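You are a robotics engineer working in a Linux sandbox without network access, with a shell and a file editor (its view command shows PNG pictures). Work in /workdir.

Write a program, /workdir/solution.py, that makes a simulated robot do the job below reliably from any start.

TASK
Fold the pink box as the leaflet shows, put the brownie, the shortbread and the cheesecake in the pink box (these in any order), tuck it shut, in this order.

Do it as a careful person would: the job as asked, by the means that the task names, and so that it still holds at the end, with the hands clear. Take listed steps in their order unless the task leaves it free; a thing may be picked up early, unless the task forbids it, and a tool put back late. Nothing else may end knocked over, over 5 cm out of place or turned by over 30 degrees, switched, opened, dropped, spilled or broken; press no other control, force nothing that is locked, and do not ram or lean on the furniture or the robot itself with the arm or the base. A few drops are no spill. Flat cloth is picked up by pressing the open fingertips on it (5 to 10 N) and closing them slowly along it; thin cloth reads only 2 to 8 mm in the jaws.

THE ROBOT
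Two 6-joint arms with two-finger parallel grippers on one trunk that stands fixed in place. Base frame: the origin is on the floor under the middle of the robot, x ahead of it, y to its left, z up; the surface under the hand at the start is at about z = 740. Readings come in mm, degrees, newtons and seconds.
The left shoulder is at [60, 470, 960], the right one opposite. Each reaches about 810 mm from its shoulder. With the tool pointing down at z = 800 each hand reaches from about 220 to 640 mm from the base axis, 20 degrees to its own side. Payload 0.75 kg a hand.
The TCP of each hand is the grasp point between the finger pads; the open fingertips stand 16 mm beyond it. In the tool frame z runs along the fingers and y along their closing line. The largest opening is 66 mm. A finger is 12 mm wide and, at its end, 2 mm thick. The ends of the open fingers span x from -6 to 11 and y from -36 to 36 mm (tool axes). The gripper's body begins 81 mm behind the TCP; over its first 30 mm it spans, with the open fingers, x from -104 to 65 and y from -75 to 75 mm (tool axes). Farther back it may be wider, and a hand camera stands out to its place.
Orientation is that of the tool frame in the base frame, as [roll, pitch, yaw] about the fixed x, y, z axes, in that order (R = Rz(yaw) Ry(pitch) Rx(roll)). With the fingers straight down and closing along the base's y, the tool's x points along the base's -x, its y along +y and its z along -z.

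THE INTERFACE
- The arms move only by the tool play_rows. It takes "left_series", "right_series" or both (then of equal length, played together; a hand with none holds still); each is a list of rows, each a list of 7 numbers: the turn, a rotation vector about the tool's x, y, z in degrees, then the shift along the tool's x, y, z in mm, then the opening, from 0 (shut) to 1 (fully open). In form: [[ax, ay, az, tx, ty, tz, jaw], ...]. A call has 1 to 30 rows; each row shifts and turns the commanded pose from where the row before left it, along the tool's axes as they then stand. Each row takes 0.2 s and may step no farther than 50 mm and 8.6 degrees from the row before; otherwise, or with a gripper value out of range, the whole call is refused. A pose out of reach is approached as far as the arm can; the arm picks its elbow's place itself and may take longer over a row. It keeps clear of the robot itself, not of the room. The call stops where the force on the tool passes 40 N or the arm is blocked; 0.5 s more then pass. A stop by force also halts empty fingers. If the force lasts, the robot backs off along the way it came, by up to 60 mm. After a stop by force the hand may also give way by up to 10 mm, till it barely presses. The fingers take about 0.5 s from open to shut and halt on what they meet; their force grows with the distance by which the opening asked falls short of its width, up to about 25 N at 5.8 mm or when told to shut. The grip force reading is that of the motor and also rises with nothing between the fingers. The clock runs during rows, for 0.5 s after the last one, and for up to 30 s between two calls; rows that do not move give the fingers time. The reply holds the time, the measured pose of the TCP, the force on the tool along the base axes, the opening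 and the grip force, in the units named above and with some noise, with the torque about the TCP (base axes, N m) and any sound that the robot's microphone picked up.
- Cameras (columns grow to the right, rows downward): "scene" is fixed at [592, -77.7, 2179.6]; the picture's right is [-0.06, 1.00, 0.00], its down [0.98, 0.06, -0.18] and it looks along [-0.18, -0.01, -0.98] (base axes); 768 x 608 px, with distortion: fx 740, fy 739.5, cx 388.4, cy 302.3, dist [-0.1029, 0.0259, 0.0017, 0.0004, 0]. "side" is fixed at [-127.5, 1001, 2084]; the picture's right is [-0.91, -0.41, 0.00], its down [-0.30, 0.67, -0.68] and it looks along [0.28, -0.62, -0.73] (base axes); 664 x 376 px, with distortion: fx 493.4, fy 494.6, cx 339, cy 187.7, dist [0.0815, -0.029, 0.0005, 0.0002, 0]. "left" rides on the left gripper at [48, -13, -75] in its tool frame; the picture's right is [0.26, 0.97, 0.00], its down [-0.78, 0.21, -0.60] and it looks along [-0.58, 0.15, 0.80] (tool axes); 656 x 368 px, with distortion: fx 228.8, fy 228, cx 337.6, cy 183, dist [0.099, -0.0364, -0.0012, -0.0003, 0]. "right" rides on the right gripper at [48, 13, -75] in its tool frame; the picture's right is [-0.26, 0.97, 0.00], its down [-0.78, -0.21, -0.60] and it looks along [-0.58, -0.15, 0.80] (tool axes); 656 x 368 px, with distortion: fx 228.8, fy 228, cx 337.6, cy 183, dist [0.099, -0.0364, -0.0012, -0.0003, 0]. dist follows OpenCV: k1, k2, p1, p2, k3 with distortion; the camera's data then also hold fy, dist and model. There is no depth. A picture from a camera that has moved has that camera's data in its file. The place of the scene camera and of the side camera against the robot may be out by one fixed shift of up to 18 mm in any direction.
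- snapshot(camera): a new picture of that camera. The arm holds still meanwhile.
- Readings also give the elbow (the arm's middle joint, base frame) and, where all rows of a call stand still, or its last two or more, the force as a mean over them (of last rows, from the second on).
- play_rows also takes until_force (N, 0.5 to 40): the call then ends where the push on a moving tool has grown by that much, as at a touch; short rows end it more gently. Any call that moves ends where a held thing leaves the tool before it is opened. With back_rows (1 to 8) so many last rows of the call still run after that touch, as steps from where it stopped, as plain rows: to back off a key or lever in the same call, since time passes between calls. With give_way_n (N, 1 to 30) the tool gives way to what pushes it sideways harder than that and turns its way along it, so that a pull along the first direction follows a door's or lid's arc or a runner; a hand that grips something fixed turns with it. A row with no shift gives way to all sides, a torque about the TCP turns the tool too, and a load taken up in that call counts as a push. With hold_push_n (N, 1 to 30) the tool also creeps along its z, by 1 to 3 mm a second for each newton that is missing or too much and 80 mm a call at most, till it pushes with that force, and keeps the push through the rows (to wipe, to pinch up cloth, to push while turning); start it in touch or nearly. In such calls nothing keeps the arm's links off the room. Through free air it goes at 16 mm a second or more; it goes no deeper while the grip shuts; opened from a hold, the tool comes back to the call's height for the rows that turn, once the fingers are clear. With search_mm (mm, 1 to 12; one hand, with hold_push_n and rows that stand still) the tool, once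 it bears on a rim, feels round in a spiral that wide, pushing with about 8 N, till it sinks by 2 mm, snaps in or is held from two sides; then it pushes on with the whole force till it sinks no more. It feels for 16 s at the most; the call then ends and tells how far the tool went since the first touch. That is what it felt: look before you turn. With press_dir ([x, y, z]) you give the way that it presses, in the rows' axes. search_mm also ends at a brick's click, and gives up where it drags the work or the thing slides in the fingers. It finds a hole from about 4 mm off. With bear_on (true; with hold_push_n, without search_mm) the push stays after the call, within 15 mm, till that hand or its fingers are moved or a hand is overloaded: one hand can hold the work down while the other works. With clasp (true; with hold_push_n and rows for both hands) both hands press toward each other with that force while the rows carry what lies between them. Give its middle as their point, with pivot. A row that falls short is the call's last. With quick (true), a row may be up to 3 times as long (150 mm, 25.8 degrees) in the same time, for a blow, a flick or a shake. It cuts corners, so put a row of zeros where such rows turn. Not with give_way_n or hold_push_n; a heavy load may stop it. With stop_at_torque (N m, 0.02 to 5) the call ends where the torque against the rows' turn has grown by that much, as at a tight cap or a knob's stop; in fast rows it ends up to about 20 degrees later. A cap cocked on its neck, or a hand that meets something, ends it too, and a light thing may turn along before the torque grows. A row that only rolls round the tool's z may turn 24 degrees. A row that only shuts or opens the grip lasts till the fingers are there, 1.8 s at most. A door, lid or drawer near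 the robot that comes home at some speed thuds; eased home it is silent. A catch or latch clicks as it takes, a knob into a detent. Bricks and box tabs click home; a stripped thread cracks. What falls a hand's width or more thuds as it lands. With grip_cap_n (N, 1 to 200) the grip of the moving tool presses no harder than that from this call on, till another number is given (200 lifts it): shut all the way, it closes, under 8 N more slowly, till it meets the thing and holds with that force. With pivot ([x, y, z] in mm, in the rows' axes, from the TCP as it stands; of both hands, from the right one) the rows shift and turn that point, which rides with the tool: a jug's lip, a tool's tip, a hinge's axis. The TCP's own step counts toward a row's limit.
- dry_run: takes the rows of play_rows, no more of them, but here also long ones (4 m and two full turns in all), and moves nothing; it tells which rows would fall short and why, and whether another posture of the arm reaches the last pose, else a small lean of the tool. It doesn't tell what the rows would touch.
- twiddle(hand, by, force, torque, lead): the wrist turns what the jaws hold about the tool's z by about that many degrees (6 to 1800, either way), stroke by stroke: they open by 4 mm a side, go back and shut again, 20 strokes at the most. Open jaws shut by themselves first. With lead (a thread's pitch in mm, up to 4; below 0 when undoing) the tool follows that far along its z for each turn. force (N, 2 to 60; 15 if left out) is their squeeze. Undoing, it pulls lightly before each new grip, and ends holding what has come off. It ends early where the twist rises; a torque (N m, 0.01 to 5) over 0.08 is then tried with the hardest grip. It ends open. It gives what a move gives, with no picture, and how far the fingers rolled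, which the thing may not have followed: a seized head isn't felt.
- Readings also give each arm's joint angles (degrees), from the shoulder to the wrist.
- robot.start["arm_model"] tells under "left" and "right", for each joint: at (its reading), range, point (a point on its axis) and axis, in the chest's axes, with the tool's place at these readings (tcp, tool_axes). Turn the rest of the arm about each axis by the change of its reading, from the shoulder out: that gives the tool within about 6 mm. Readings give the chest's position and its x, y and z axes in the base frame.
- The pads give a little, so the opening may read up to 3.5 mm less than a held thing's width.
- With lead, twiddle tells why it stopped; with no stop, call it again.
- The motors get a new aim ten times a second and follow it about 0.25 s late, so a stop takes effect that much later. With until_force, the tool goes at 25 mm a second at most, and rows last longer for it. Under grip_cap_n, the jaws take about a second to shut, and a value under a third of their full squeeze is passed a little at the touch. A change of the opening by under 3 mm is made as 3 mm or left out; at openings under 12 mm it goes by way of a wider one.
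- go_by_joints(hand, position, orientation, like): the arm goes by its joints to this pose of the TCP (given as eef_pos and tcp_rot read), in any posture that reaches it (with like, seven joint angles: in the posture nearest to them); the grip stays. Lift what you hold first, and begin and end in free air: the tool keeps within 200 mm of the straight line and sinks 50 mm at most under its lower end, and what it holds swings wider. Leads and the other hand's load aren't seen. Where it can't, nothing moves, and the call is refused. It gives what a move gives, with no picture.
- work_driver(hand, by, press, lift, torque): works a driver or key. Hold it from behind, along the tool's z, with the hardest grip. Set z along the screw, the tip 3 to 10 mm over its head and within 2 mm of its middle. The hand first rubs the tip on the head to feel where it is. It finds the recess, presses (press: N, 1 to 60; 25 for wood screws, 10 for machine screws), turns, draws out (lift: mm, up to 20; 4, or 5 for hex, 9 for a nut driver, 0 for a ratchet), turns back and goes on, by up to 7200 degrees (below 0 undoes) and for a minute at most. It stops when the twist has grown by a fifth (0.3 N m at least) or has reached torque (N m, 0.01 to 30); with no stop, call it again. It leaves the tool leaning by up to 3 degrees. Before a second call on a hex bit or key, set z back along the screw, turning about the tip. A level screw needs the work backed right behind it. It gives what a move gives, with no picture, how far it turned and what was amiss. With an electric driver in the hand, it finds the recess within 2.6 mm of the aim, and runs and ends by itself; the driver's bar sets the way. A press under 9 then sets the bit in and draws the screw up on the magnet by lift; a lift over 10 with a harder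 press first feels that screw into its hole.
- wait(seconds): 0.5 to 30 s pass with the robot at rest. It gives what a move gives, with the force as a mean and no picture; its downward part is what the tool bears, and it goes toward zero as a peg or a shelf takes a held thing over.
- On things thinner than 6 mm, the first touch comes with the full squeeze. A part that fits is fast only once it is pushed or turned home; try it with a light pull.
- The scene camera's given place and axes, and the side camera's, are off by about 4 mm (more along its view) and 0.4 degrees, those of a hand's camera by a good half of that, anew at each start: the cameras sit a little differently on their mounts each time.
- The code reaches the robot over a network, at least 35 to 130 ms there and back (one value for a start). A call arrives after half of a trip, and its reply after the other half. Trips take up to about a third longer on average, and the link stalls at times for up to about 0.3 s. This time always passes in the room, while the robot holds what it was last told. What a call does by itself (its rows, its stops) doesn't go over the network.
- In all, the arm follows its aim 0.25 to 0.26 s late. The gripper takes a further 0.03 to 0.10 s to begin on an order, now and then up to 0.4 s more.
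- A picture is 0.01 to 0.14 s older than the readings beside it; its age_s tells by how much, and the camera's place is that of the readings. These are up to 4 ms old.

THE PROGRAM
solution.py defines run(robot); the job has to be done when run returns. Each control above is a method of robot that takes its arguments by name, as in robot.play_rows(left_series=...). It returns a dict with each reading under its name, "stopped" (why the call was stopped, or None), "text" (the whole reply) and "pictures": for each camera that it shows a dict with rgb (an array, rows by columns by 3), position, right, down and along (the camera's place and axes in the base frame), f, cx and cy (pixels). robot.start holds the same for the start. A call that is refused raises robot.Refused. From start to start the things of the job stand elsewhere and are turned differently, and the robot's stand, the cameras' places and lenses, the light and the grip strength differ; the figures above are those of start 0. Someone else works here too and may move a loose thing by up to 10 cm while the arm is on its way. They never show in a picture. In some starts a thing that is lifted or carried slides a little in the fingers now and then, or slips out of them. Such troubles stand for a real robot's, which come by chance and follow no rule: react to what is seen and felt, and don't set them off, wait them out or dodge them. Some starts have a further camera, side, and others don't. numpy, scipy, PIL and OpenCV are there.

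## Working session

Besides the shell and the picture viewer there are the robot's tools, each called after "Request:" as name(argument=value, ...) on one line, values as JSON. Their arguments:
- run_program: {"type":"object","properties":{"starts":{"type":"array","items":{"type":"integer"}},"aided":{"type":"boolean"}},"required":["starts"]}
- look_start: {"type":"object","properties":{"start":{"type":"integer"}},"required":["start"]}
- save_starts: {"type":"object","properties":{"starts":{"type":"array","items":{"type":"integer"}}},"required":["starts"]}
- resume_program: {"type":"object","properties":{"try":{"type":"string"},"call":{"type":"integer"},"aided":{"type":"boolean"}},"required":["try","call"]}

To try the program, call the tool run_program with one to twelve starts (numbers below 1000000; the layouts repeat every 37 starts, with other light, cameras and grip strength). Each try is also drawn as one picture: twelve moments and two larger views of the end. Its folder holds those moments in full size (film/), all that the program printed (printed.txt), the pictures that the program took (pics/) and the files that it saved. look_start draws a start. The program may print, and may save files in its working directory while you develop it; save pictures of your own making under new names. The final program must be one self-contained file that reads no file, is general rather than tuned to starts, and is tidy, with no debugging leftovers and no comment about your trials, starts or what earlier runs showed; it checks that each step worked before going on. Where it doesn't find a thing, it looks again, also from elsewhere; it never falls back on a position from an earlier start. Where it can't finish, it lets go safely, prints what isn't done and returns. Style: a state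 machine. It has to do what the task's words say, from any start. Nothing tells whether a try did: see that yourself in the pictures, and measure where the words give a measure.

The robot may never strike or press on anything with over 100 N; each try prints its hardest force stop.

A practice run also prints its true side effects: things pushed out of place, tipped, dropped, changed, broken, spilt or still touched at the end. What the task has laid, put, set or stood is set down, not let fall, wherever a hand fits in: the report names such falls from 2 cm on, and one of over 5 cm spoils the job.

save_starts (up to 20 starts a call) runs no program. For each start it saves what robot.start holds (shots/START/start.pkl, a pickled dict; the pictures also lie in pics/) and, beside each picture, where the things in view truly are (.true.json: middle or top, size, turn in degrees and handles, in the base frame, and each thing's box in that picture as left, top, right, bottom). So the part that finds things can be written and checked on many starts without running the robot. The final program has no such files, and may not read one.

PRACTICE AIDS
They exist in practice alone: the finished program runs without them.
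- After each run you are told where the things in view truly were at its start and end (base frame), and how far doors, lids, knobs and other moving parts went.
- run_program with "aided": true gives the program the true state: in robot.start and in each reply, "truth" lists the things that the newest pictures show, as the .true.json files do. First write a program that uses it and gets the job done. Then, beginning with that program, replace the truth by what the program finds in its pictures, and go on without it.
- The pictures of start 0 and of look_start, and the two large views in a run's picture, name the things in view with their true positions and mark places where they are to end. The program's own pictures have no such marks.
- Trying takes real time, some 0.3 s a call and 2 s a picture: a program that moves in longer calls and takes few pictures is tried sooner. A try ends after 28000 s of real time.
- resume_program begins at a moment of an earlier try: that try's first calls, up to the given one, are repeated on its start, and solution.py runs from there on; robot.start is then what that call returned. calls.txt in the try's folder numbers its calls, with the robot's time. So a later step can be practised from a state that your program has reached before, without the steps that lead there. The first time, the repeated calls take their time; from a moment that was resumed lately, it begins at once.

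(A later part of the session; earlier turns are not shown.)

View /tmp/ov0.png

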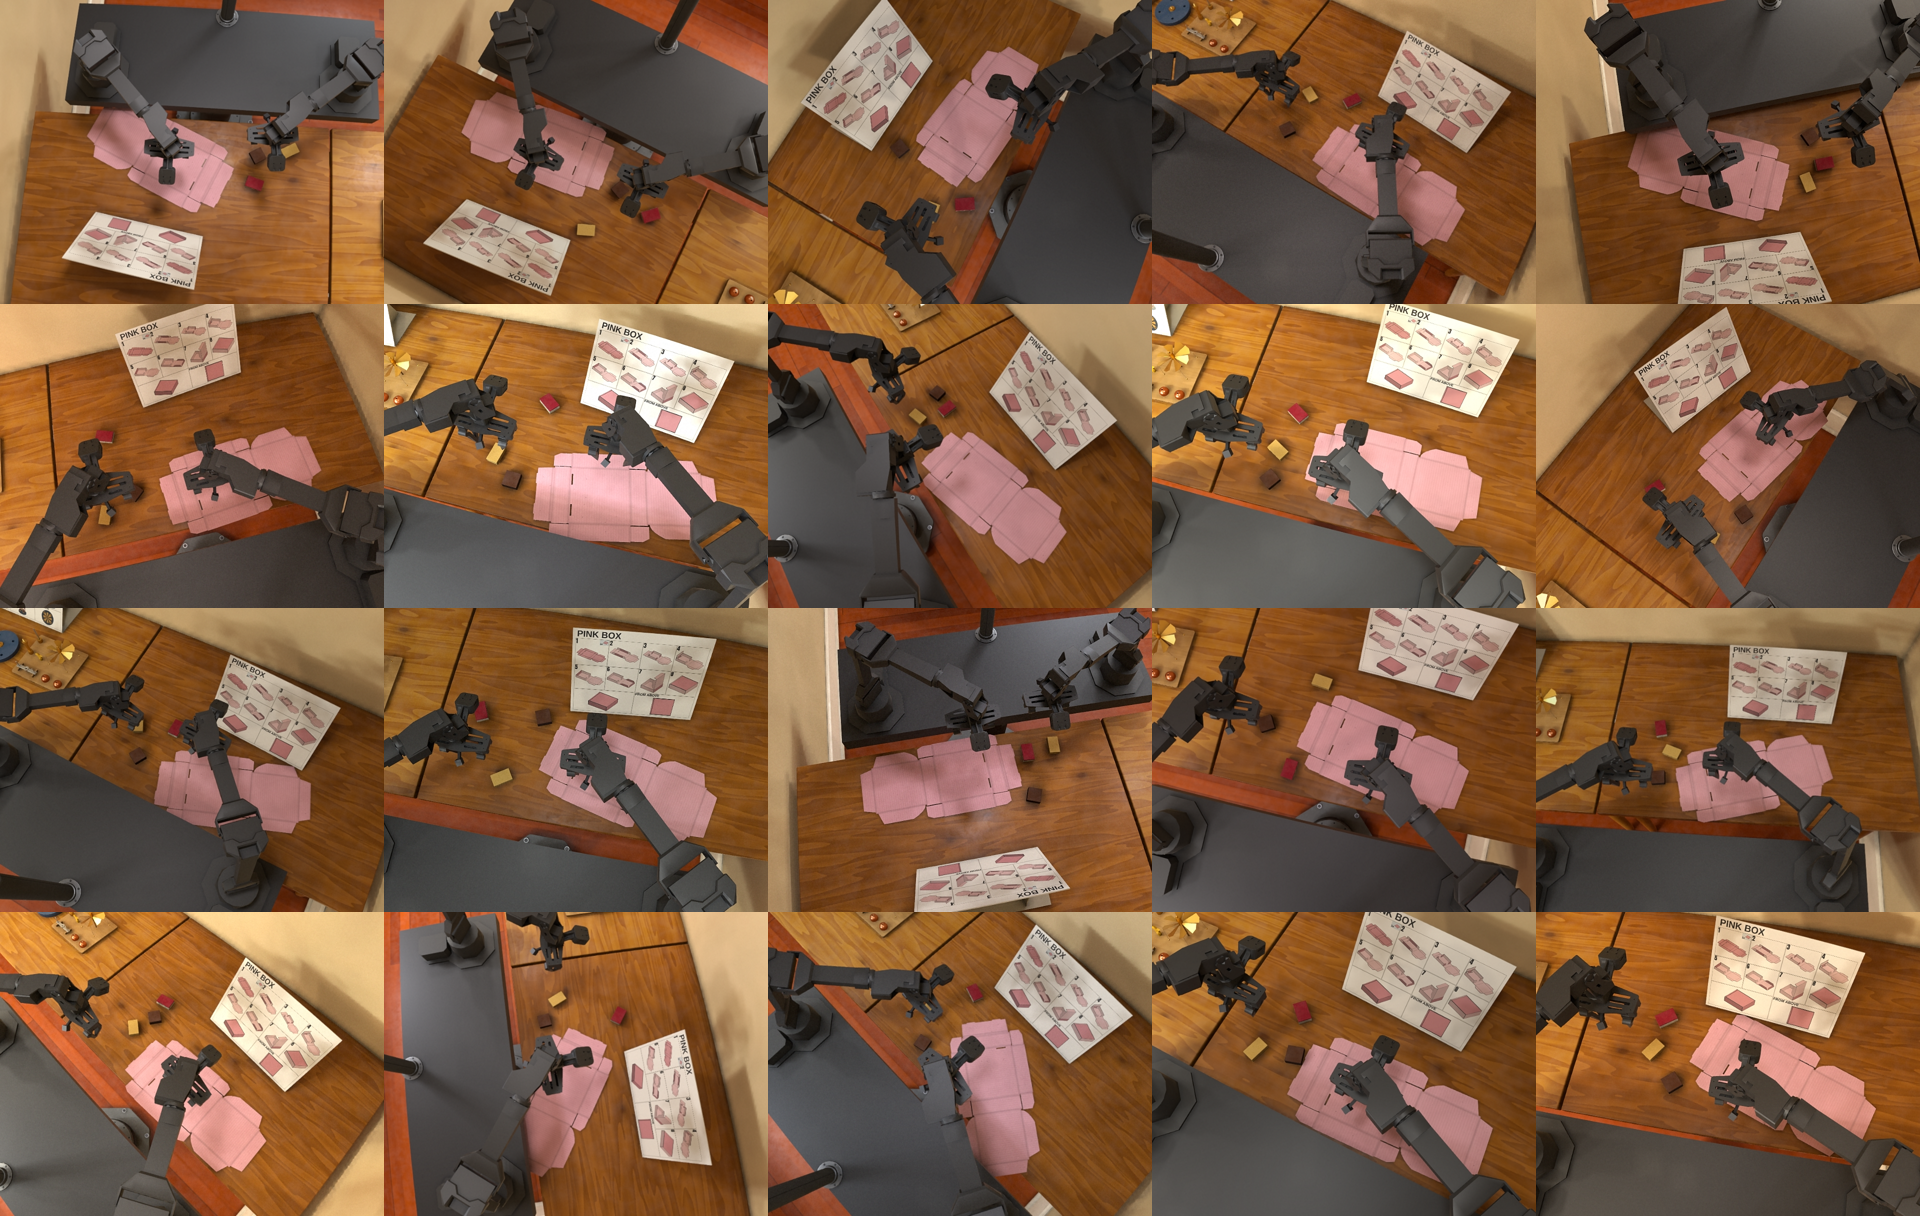

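View /tmp/ov20.png

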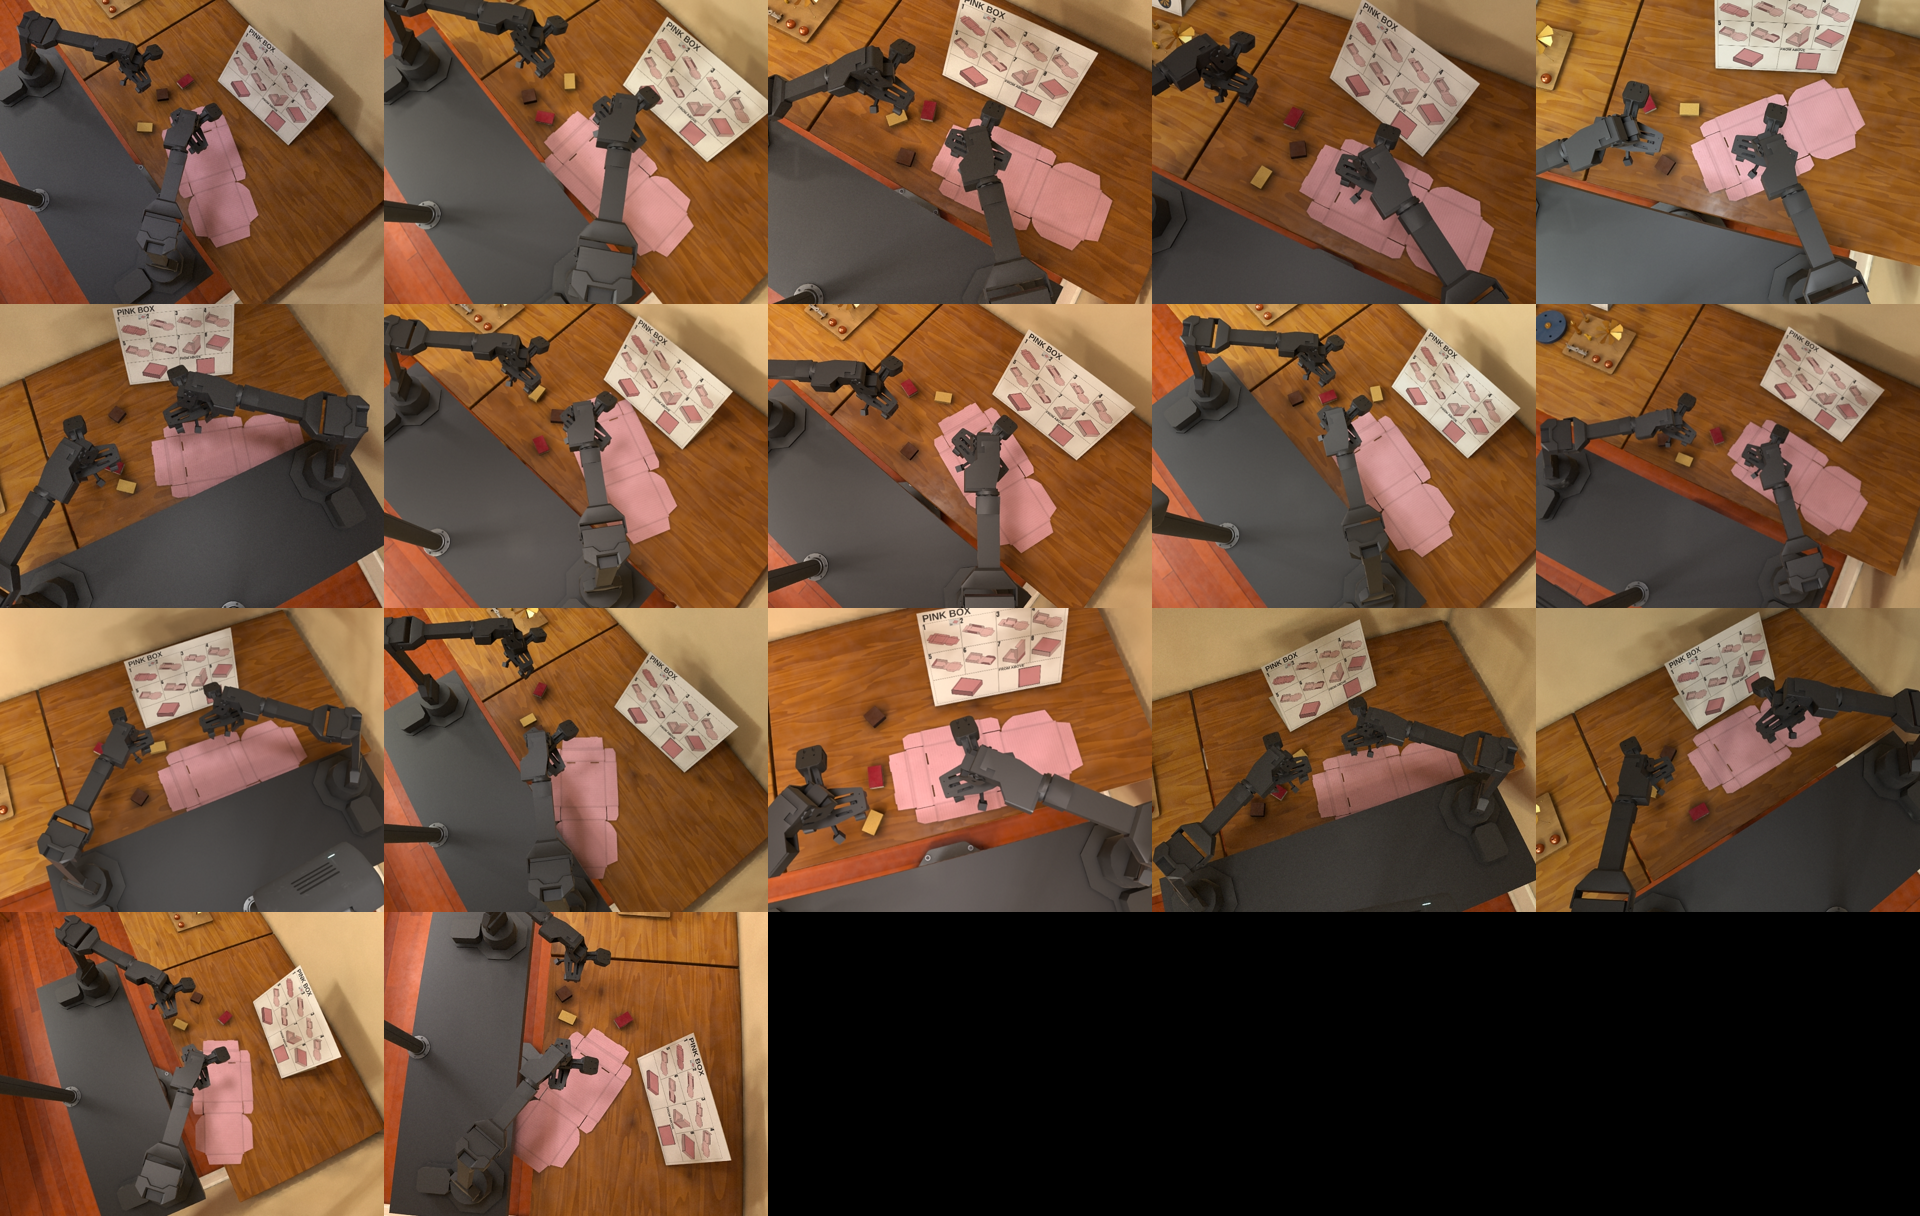

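```bash
cd /workdir; python3 -c "
from PIL import Image
im=Image.open('shots/6/pics/000_scene.png').crop((380,20,720,290)).resize((1360,1080),Image.LANCZOS); im.save('/tmp/a.png')
im=Image.open('shots/12/pics/000_scene.png').crop((160,230,560,450)).resize((1600,880),Image.LANCZOS); im.save('/tmp/b.png')
"; cat shots/10/pics/*.true.json | python3 -c "
import sys,re
s=sys.stdin.read()
print(re.findall(r'\{\"name\": \"box leaflet\"[^}]*\}',s))"; python3 -c "import mujoco; print(mujoco.__version__)"
```

```text
['{"name": "box leaflet", "centre": [676.0, -323.0, 873.0], "size": [420.0, 193.0, 265.0], "yaw": -93.0, "tilt": 0, "foot_top_z": [740.0, 1005.0], "box": [47, 213, 142, 426]}', '{"name": "box leaflet", "centre": [676.0, -323.0, 873.0], "size": [420.0, 193.0, 265.0], "yaw": -93.0, "tilt": 0, "foot_top_z": [740.0, 1005.0], "box": [205, 174, 483, 396]}', '{"name": "box leaflet", "centre": [676.0, -323.0, 873.0], "size": [420.0, 193.0, 265.0], "yaw": -93.0, "tilt": 0, "foot_top_z": [740.0, 1005.0], "box": [429, 93, 681, 325]}', '{"name": "box leaflet", "centre": [676.0, -323.0, 873.0], "size": [420.0, 193.0, 265.0], "yaw": -93.0, "tilt": 0, "foot_top_z": [740.0, 1005.0], "box": [52, 107, 267, 345]}']
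3.10.0
```

View /tmp/a.png

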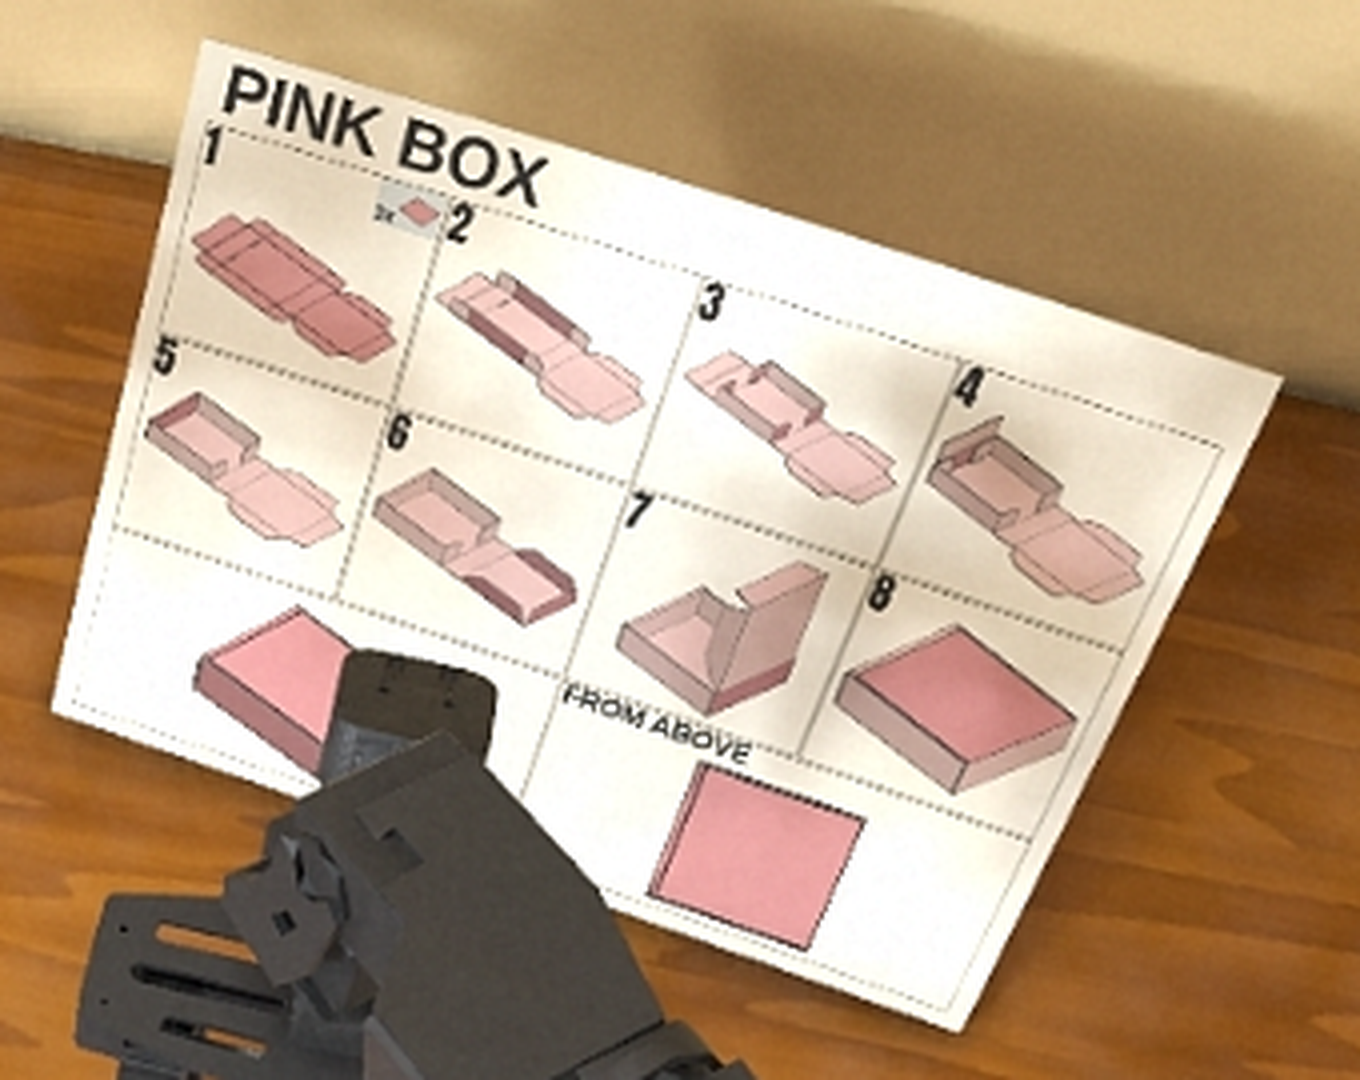

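View /tmp/b.png

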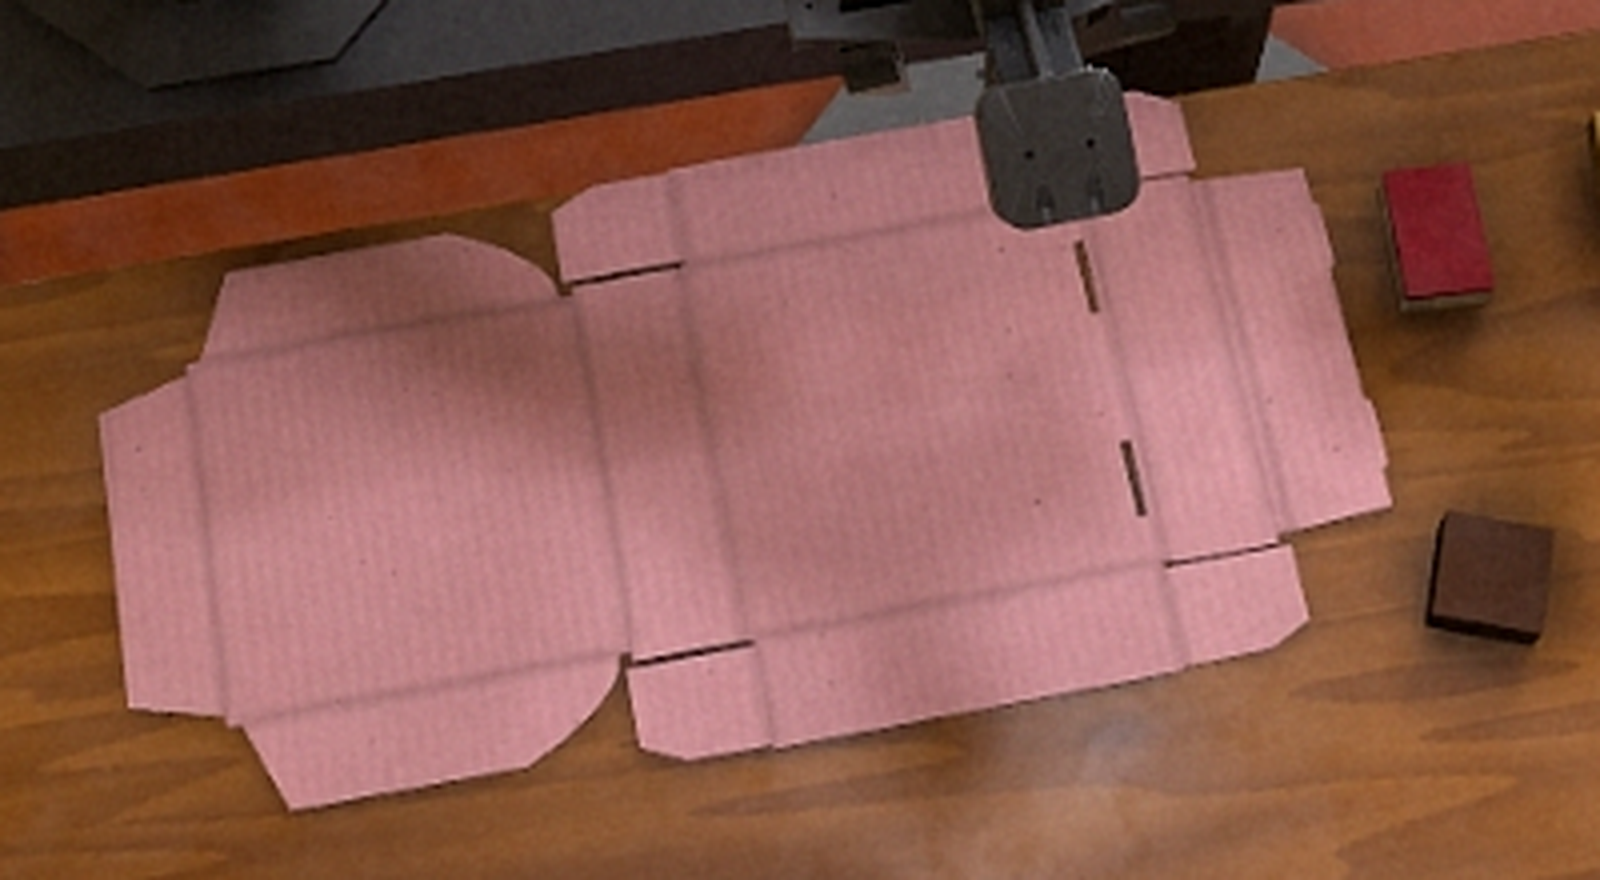

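```bash
cd /workdir; cat > solution.py <<'E'
import numpy as np, time, os, pickle
from scipy.spatial.transform import Rotation as Rot

def pose(r, h):
    return np.array(r[h+'_eef_pos'], float), Rot.from_euler('xyz', r[h+'_tcp_rot'], degrees=True).as_matrix()

DOWN = np.diag([-1., 1, -1])
def rows_to(p0, R0, p1, R1, jaw, step=30, ang=6):
    rv = Rot.from_matrix(R0.T @ R1).as_rotvec()
    n = int(max(1, np.ceil(np.linalg.norm(p1-p0)/step), np.ceil(np.degrees(np.linalg.norm(rv))/ang)))
    rows = []
    R = R0
    for i in range(n):
        rows.append([*np.degrees(rv/n), *(R.T @ (p1-p0)/n), jaw])
        R = R @ Rot.from_rotvec(rv/n).as_matrix()
    return [[float(v) for v in r] for r in rows]

def run(robot):
    print(os.getcwd(), os.listdir('.'))
    print([a for a in dir(robot) if not a.startswith('_')])
    r = robot.start
    print(list(r))
    def go(h, p, R, jaw=1):
        nonlocal r
        p0, R0 = pose(r, h)
        t = time.time()
        r = robot.play_rows(**{h+'_series': rows_to(p0, R0, np.array(p, float), R, jaw)})
        p1, R1 = pose(r, h)
        print('go', h, p, '->', p1, np.degrees(Rot.from_matrix(R.T@R1).as_rotvec()).round(2), r['stopped'], list(r.get('pictures', {})), round(time.time()-t, 2))
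    Ry = lambda a: Rot.from_euler('y', a, degrees=True).as_matrix()
    Rz = lambda a: Rot.from_euler('z', a, degrees=True).as_matrix()
    go('right', [330, -200, 990], DOWN)
    print(r['text'])
    print(list(r))
    print(r.get('truth'))
    for i in range(3):
        r = robot.play_rows(right_series=[[0,0,0,0,0,0,1]])
        print(pose(r,'right')[0], r['right_tcp_rot'], r['right_force'], r['time_s'])
    go('right', [520, -260, 950], Ry(-20) @ DOWN)
    s = robot.snapshot(camera='right'); print(s['text'], list(s))
    go('right', [600, -260, 920], Ry(-20) @ DOWN)
    s = robot.snapshot(camera='right')
    go('right', [400, -200, 950], Ry(35) @ DOWN)
    s = robot.snapshot(camera='right')
    go('right', [400, -150, 950], DOWN)
    go('left', [400, 100, 920], Rz(-90) @ Ry(-45) @ DOWN)
    s = robot.snapshot(camera='left')
    go('right', [400, -150, 950], Rz(90) @ DOWN, 0)
    s = robot.snapshot(camera='left')
    s = robot.snapshot(camera='right')
    s = robot.snapshot(camera='scene')
    s = robot.snapshot(camera='side')
    d = robot.dry_run(left_series=[[0,0,0,0,0,600,1]])
    print(d)
E
```

```text
(no output)
```

Request:
run_program(starts=[0], aided=true)

```text
start 0: the program ran to its end; ended at 19 s after 19 calls; force stops 0; side effects: none; picture: runs/003_start0/film.png
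truly, at the start (base frame, mm): pink box middle [382.0, -159.0, 741.0], turned 156.0 degrees; brownie middle [333.0, 150.0, 751.0], turned 30.0 degrees; pink box inside top [381.0, -161.0, 743.0], turned 156.0 degrees; shortbread middle [305.0, 276.0, 749.0], turned -62.0 degrees; cheesecake middle [442.0, 141.0, 751.0], turned 73.0 degrees; pink box back wall middle [332.0, -271.0, 741.0], turned to -0.0 degrees (shut 90.0, open 0.0); pink box left side middle [489.0, -207.0, 741.0], turned to 0.0 degrees (shut 90.0, open 0.0); pink box right side middle [275.0, -111.0, 741.0], turned to 0.0 degrees (shut 90.0, open 0.0); pink box front wall middle [432.0, -48.0, 741.0], turned to -0.0 degrees (shut 90.0, open 0.0); pink box left back ear middle [439.0, -318.0, 741.0], turned to 0.0 degrees (shut 90.0, open 0.0); pink box wall top middle [444.0, -21.0, 741.0], turned to -0.0 degrees (shut 90.0, open 0.0); pink box right back ear middle [225.0, -222.0, 741.0], turned to 0.0 degrees (shut 90.0, open 0.0); pink box left front ear middle [539.0, -95.0, 741.0], turned to -0.0 degrees (shut 90.0, open 0.0); pink box right front ear middle [325.0, 1.0, 741.0], turned to -0.0 degrees (shut 90.0, open 0.0); pink box inner wall middle [455.0, 5.0, 741.0], turned to 0.0 degrees (shut 90.0, open 0.0); pink box lid middle [284.0, -377.0, 741.0], turned to 0.0 degrees (shut 90.0, open 0.0)
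truly, at the end (base frame, mm): pink box middle [382.0, -159.0, 741.0], turned 156.0 degrees; brownie middle [333.0, 150.0, 751.0], turned 30.0 degrees; pink box inside top [381.0, -161.0, 743.0], turned 156.0 degrees; shortbread middle [305.0, 276.0, 749.0], turned -62.0 degrees; cheesecake middle [442.0, 141.0, 751.0], turned 73.0 degrees; pink box inner wall middle [455.0, 5.0, 741.0], turned to 0.0 degrees (shut 90.0, open 0.0); pink box right front ear middle [325.0, 1.0, 741.0], turned to -0.0 degrees (shut 90.0, open 0.0); pink box wall top middle [444.0, -21.0, 741.0], turned to -0.0 degrees (shut 90.0, open 0.0); pink box left side middle [489.0, -207.0, 741.0], turned to 0.0 degrees (shut 90.0, open 0.0); pink box front wall middle [432.0, -48.0, 741.0], turned to -0.0 degrees (shut 90.0, open 0.0); pink box right side middle [275.0, -111.0, 741.0], turned to 0.0 degrees (shut 90.0, open 0.0); pink box back wall middle [332.0, -271.0, 741.0], turned to -0.0 degrees (shut 90.0, open 0.0); pink box left front ear middle [539.0, -95.0, 741.0], turned to -0.0 degrees (shut 90.0, open 0.0); pink box left back ear middle [439.0, -318.0, 741.0], turned to 0.0 degrees (shut 90.0, open 0.0); pink box right back ear middle [225.0, -222.0, 741.0], turned to 0.0 degrees (shut 90.0, open 0.0); pink box lid middle [284.0, -377.0, 741.0], turned to 0.0 degrees (shut 90.0, open 0.0)
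truly, parts that move: pink box back wall turns from 90 (shut) to 0 (open) degrees: -0 at the start, -0 to -0 on the way, -0 at the end; pink box left side turns from 90 (shut) to 0 (open) degrees: 0 at the start, 0 to 0 on the way, 0 at the end; pink box right side turns from 90 (shut) to 0 (open) degrees: 0 at the start, 0 to 0 on the way, 0 at the end; pink box front wall turns from 90 (shut) to 0 (open) degrees: -0 at the start, -0 to -0 on the way, -0 at the end; pink box left back ear turns from 90 (shut) to 0 (open) degrees: 0 at the start, 0 to 0 on the way, 0 at the end; pink box wall top turns from 90 (shut) to 0 (open) degrees: -0 at the start, -0 to -0 on the way, -0 at the end; pink box right back ear turns from 90 (shut) to 0 (open) degrees: 0 at the start, 0 to 0 on the way, 0 at the end; pink box left front ear turns from 90 (shut) to 0 (open) degrees: -0 at the start, -0 to -0 on the way, -0 at the end
}, {'name': 'shortbread', 'centre': [305.0, 276.0, 749.0], 'size': [65.0, 40.0, 19.0], 'yaw': -62.0, 'tilt': 0, 'foot_top_z': [740.0, 759.0]}, {'name': 'cheesecake', 'centre': [442.0, 141.0, 751.0], 'size': [65.0, 42.0, 23.0], 'yaw': 73.0, 'tilt': 0, 'foot_top_z': [740.0, 763.0]}, {'name': 'pink box inner wall', 'centre': [455.0, 5.0, 741.0], 'handles': [[462.0, 20.0, 741.0]], 'moves': 'turns', 'axis': [0.91, -0.41, 0.0], 'pivot': [445.0, -18.0, 741.0], 'now': 0.0, 'shut_open': [90.0, 0.0]}, {'name': 'pink box right front ear', 'centre': [325.0, 1.0, 741.0], 'handles': [[338.0, 19.0, 741.0]], 'moves': 'turns', 'axis': [0.91, -0.41, 0.0], 'pivot': [312.0, -26.0, 741.0], 'now': -0.0, 'shut_open': [90.0, 0.0]}, {'name': 'pink box wall top', 'centre': [444.0, -21.0, 741.0], 'moves': 'turns', 'axis': [0.91, -0.41, 0.0], 'pivot': [442.0, -24.0, 741.0], 'now': -0.0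, 'shut_open': [90.0, 0.0]}, {'name': 'pink box left side', 'centre': [489.0, -207.0, 741.0], 'moves': 'turns', 'axis': [-0.41, -0.91, 0.0], 'pivot': [465.0, -197.0, 741.0], 'now': 0.0, 'shut_open': [90.0, 0.0]}, {'name': 'pink box front wall', 'centre': [432.0, -48.0, 741.0], 'moves': 'turns', 'axis': [0.91, -0.41, 0.0], 'pivot': [421.0, -71.0, 741.0], 'now': -0.0, 'shut_open': [90.0, 0.0]}, {'name': 'pink box right side', 'centre': [275.0, -111.0, 741.0], 'moves': 'turns', 'axis': [0.41, 0.91, 0.0], 'pivot': [298.0, -122.0, 741.0], 'now': 0.0, 'shut_open': [90.0, 0.0]}, {'name': 'pink box back wall', 'centre': [332.0, -271.0, 741.0], 'moves': 'turns', 'axis': [-0.91, 0.41, 0.0], 'pivot': [342.0, -247.0, 741.0], 'now': -0.0, 'shut_open': [90.0, 0.0]}, {'name': 'pink box left front ear', 'centre': [539.0, -95.0, 741.0], 'handles': [[539.0, -70.0, 741.0]], 'moves': 'turns', 'axis': [0.91, -0.41, 0.0], 'pivot': [527.0, -122.0, 741.0], 'now': -0.0, 'shut_open': [90.0, 0.0]}, {'name': 'pink box left back ear', 'centre': [439.0, -318.0, 741.0], 'handles': [[420.0, -334.0, 741.0]], 'moves': 'turns', 'axis': [-0.91, 0.41, 0.0], 'pivot': [451.0, -292.0, 741.0], 'now': 0.0, 'shut_open': [90.0, 0.0]}, {'name': 'pink box right back ear', 'centre': [225.0, -222.0, 741.0], 'handles': [[220.0, -244.0, 741.0]], 'moves': 'turns', 'axis': [-0.91, 0.41, 0.0], 'pivot': [236.0, -196.0, 741.0], 'now': 0.0, 'shut_open': [90.0, 0.0]}, {'name': 'pink box lid', 'centre': [284.0, -377.0, 741.0], 'moves': 'turns', 'axis': [-0.91, 0.41, 0.0], 'pivot': [321.0, -294.0, 741.0], 'now': 0.0, 'shut_open': [90.0, 0.0]}], 'pictures': {}}
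```

```bash
cd /workdir; ls -R runs/003_start0 | head -80; cut -c1-900 runs/003_start0/printed.txt; cat runs/003_start0/calls.txt | cut -c1-300
```

```text
runs/003_start0:
calls.txt
film
film.png
pics
printed.txt
solution.py

runs/003_start0/film:
00_0s.png
01_0s.png
02_5s.png
03_5s.png
04_11s.png
05_11s.png
06_19s.png
07_19s.png
08_19s.png
09_19s.png
10_19s.png
11_19s.png

runs/003_start0/pics:
000_left.json
000_left.png
000_right.json
000_right.png
000_scene.json
000_scene.png
000_side.json
000_side.png
007_right.json
007_right.png
009_right.json
009_right.png
011_right.json
011_right.png
015_left.json
015_left.png
018_left.json
018_left.png
019_right.json
019_right.png
020_scene.json
020_scene.png
021_side.json
021_side.png
/workdir/runs/003_start0 ['.link', 'solution.py', 'printed.txt', 'pics']
['Refused', 'start']
['stopped', 'text', 'time_s', 'left_eef_pos', 'left_tcp_rot', 'left_force', 'left_ft_torque', 'left_grip_width', 'left_gripper_force', 'left_joint angles', 'left_elbow', 'right_eef_pos', 'right_tcp_rot', 'right_force', 'right_ft_torque', 'right_grip_width', 'right_gripper_force', 'right_joint angles', 'right_elbow', 'chest position', 'chest axes', 'truth', 'pictures', 'arm_model']
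go right [330, -200, 990] -> [ 333.2 -198.7  989.8] [ 0.  -0.  -0.2] None [] 0.32
time_s: 1.0
left_eef_pos: [326.3, 134.9, 1019.1]
left_tcp_rot: [179.0, -1.0, 179.8]
left_force: [-2.3, 2.9, -1.1]
left_ft_torque: [-0.03, -0.07, 0.03]
left_grip_width: 66.0
left_gripper_force: 0.1
left_joint angles: [51.5, 14.7, 0.0, 78.4, 0.2, 88.4, 51.2]
left_elbow: [143.1, 364.9, 1235.0]
right_eef_pos: [333.2, -198.7, 989.8]
right_tcp_rot: [-180.0, 0.0, -179.8]
right_force: [4.6, 3.9, 0.3]
right_ft_torque: [-0.05, -0.02, 0.1]
right_grip_width: 66.0
right_gripper_force: 0.1
right_joint angles: [44.8, 6.2, 0.0, 95.7, 0.0, 78.1, 44.6]
right_elbow: [125.0, -405.0, 1252.1]
right joints allow a turn about the tool's z of: [130.0, -220.0]
chest position: [-0.0, -0.0, 960.2]
chest axes: [[1.0, 0.0, 0.0], [0.0, 1.0, 0.0], [0.0, 0.0, 1.0]]
['stopped', 'text', 'time_s', 'left_eef_pos', 'left_tcp_rot', 'left_force', 'left_ft_torque', 'left_grip_width', 'left_gripper_force', 'left_joint angles', 'left_elbow', 'right_eef_pos', 'right_tcp_rot', 'right_force', 'right_ft_torque', 'right_grip_width', 'right_gripper_force', 'right_joint angles', 'right_elbow', "right joints allow a turn about the tool's z of", 'chest position', 'chest axes', 'truth', 'pictures']
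[{'name': 'pink box', 'centre': [382.0, -159.0, 741.0], 'size': [183.0, 193.0, 3.0], 'yaw': 156.0, 'tilt': 0, 'foot_top_z': [740.0, 743.0]}, {'name': 'brownie', 'centre': [333.0, 150.0, 751.0], 'size': [50.0, 50.0, 22.0], 'yaw': 30.0, 'tilt': 0, 'foot_top_z': [740.0, 762.0]}, {'name': 'pink box inside', 'top': [381.0, -161.0, 743.0], 'size': [156.0, 156.0], 'yaw': 156.0}, {'name': 'shortbread', 'centre': [305.0, 276.0, 749.0], 'size': [65.0, 40.0, 19.0], 'yaw': -62.0, 'tilt': 0, 'foot_top_z': [740.0, 759.0]}, {'name': 'cheesecake', 'centre': [442.0, 141.0, 751.0], 'size': [65.0, 42.0, 23.0], 'yaw': 73.0, 'tilt': 0, 'foot_top_z': [740.0, 763.0]}, {'name': 'pink box back wall', 'centre': [332.0, -271.0, 741.0], 'moves': 'turns', 'axis': [-0.91, 0.41, 0.0], 'pivot': [342.0, -247.0, 741.0], 'now': -0.0, 'shut_open': [90.0, 0.0]}, {'name': 'pink box right side', 'centre': [275.0, -111.0, 741.
[ 332.2 -199.6  989.2] [-180.0, 0.0, -179.9] [3.9, 2.8, 0.6] 1.8
[ 332.1 -199.6  989.2] [-180.0, 0.0, -179.9] [3.8, 2.2, 1.1] 2.6
[ 332.1 -199.7  989.2] [-180.0, 0.0, -179.9] [3.9, 3.3, 0.0] 3.3
go right [520, -260, 950] -> [ 512.3 -259.5  951. ] [-0.2   0.8   0.28] None [] 0.56
taken ['stopped', 'text', 'taken', 'truth', 'pictures']
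go right [600, -260, 920] -> [ 601.2 -258.9  921. ] [-0.33 -0.4   0.19] None [] 0.37
go right [400, -200, 950] -> [ 408.3 -201.7  952.1] [-0.09 -1.4  -0.17] None [] 0.69
go right [400, -150, 950] -> [ 398.  -150.4  939.7] [ 1.11  1.8  -0.52] None [] 0.47
go left [400, 100, 920] -> [397.2  98.8 920.5] [-0.07 -0.   -0.07] None [] 1.26
go right [400, -150, 950] -> [ 397.9 -149.3  948.4] [-0.   0.1  0.7] None [] 0.95
{'stopped': None, 'text': 'left hand would fall short: row 1 (row 1: joint 2 at its end (1 is at the shoulder); short by 297.0 mm and 0.0 degrees; no clear posture reaches the last pose from here)', 'left hand would fall short': 'row 1 (row 1: joint 2 at its end (1 is at the shoulder); short by 297.0 mm and 0.0 degrees; no clear posture reaches the last pose from here)', 'truth': [{'name': 'pink box', 'centre': [382.0, -159.0, 741.0], 'size': [183.0, 193.0, 3.0], 'yaw': 156.0, 'tilt': 0, 'foot_top_z': [740.0, 743.0]}, {'name': 'brownie', 'centre': [333.0, 150.0, 751.0], 'size': [50.0, 50.0, 22.0], 'yaw': 30.0, 'tilt': 0, 'foot_top_z': [740.0, 762.0]}, {'name': 'pink box inside', 'top': [381.0, -161.0, 743.0], 'size': [156.0, 156.0], 'yaw': 156.0}, {'name': 'shortbread', 'centre': [305.0, 276.0, 749.0], 'size': [65.0, 40.0, 19.0], 'yaw': -62.0, 'tilt': 0, 'foot_top_z': [740.0, 759.0]}, {'
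1 1.0 s play_rows
2 1.8 s play_rows
3 2.6 s play_rows
4 3.3 s play_rows
5 5.3 s play_rows
6 5.4 s snapshot
7 6.8 s play_rows
8 6.8 s snapshot
9 9.4 s play_rows
10 9.5 s snapshot
11 11.3 s play_rows
12 15.2 s play_rows
13 15.3 s snapshot
14 18.9 s play_rows
15 19.0 s snapshot
16 19.0 s snapshot
17 19.1 s snapshot
18 19.2 s snapshot
19 19.3 s dry_run
```

View /workdir/runs/003_start0/film.png

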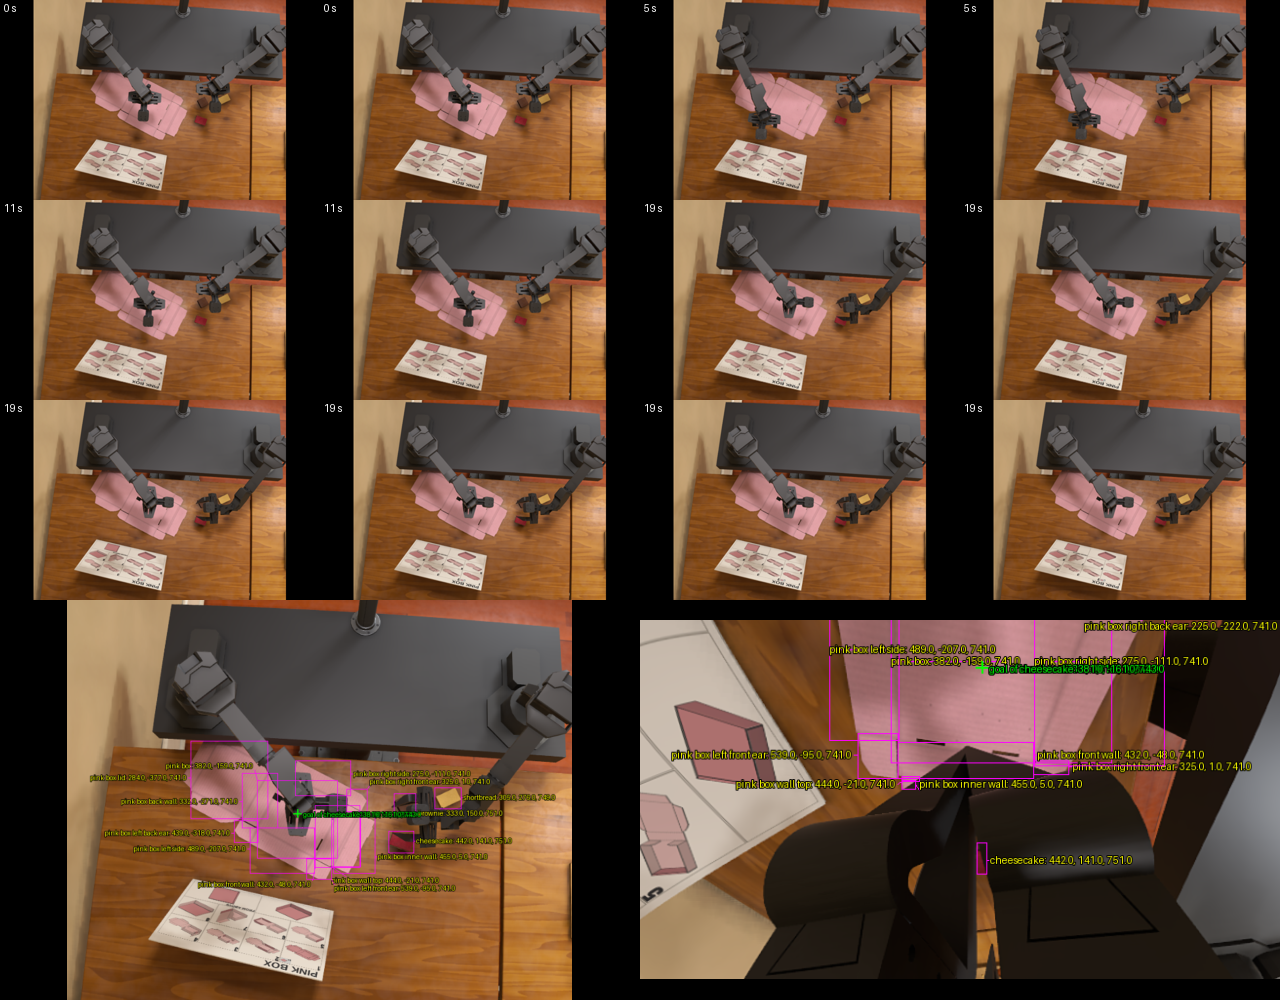

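```bash
cd /workdir; mkdir -p dev; cat > dev/mont.py <<'E'
import sys,glob
from PIL import Image, ImageDraw
def mont(files,out,cols=2,scale=1.0,crop=None):
    ims=[Image.open(f).convert('RGB') for f in files]
    if crop: ims=[i.crop(crop) for i in ims]
    ims=[i.resize((int(i.width*scale),int(i.height*scale)),Image.LANCZOS) for i in ims]
    w=max(i.width for i in ims);h=max(i.height for i in ims)
    W=Image.new('RGB',(w*cols,h*((len(ims)+cols-1)//cols)))
    for k,(i,f) in enumerate(zip(ims,files)):
        ImageDraw.Draw(i).text((3,3),f.split('/')[-1],fill=(255,255,0))
        W.paste(i,(w*(k%cols),h*(k//cols)))
    W.save(out)
if __name__=='__main__':
    mont(sys.argv[4:],sys.argv[1],int(sys.argv[2]),float(sys.argv[3]))
E
P=runs/003_start0/pics; python3 dev/mont.py /tmp/a.png 2 1.4 $P/007_right.png $P/009_right.png $P/011_right.png $P/015_left.png $P/018_left.png $P/019_right.png
```

```text
(no output)
```

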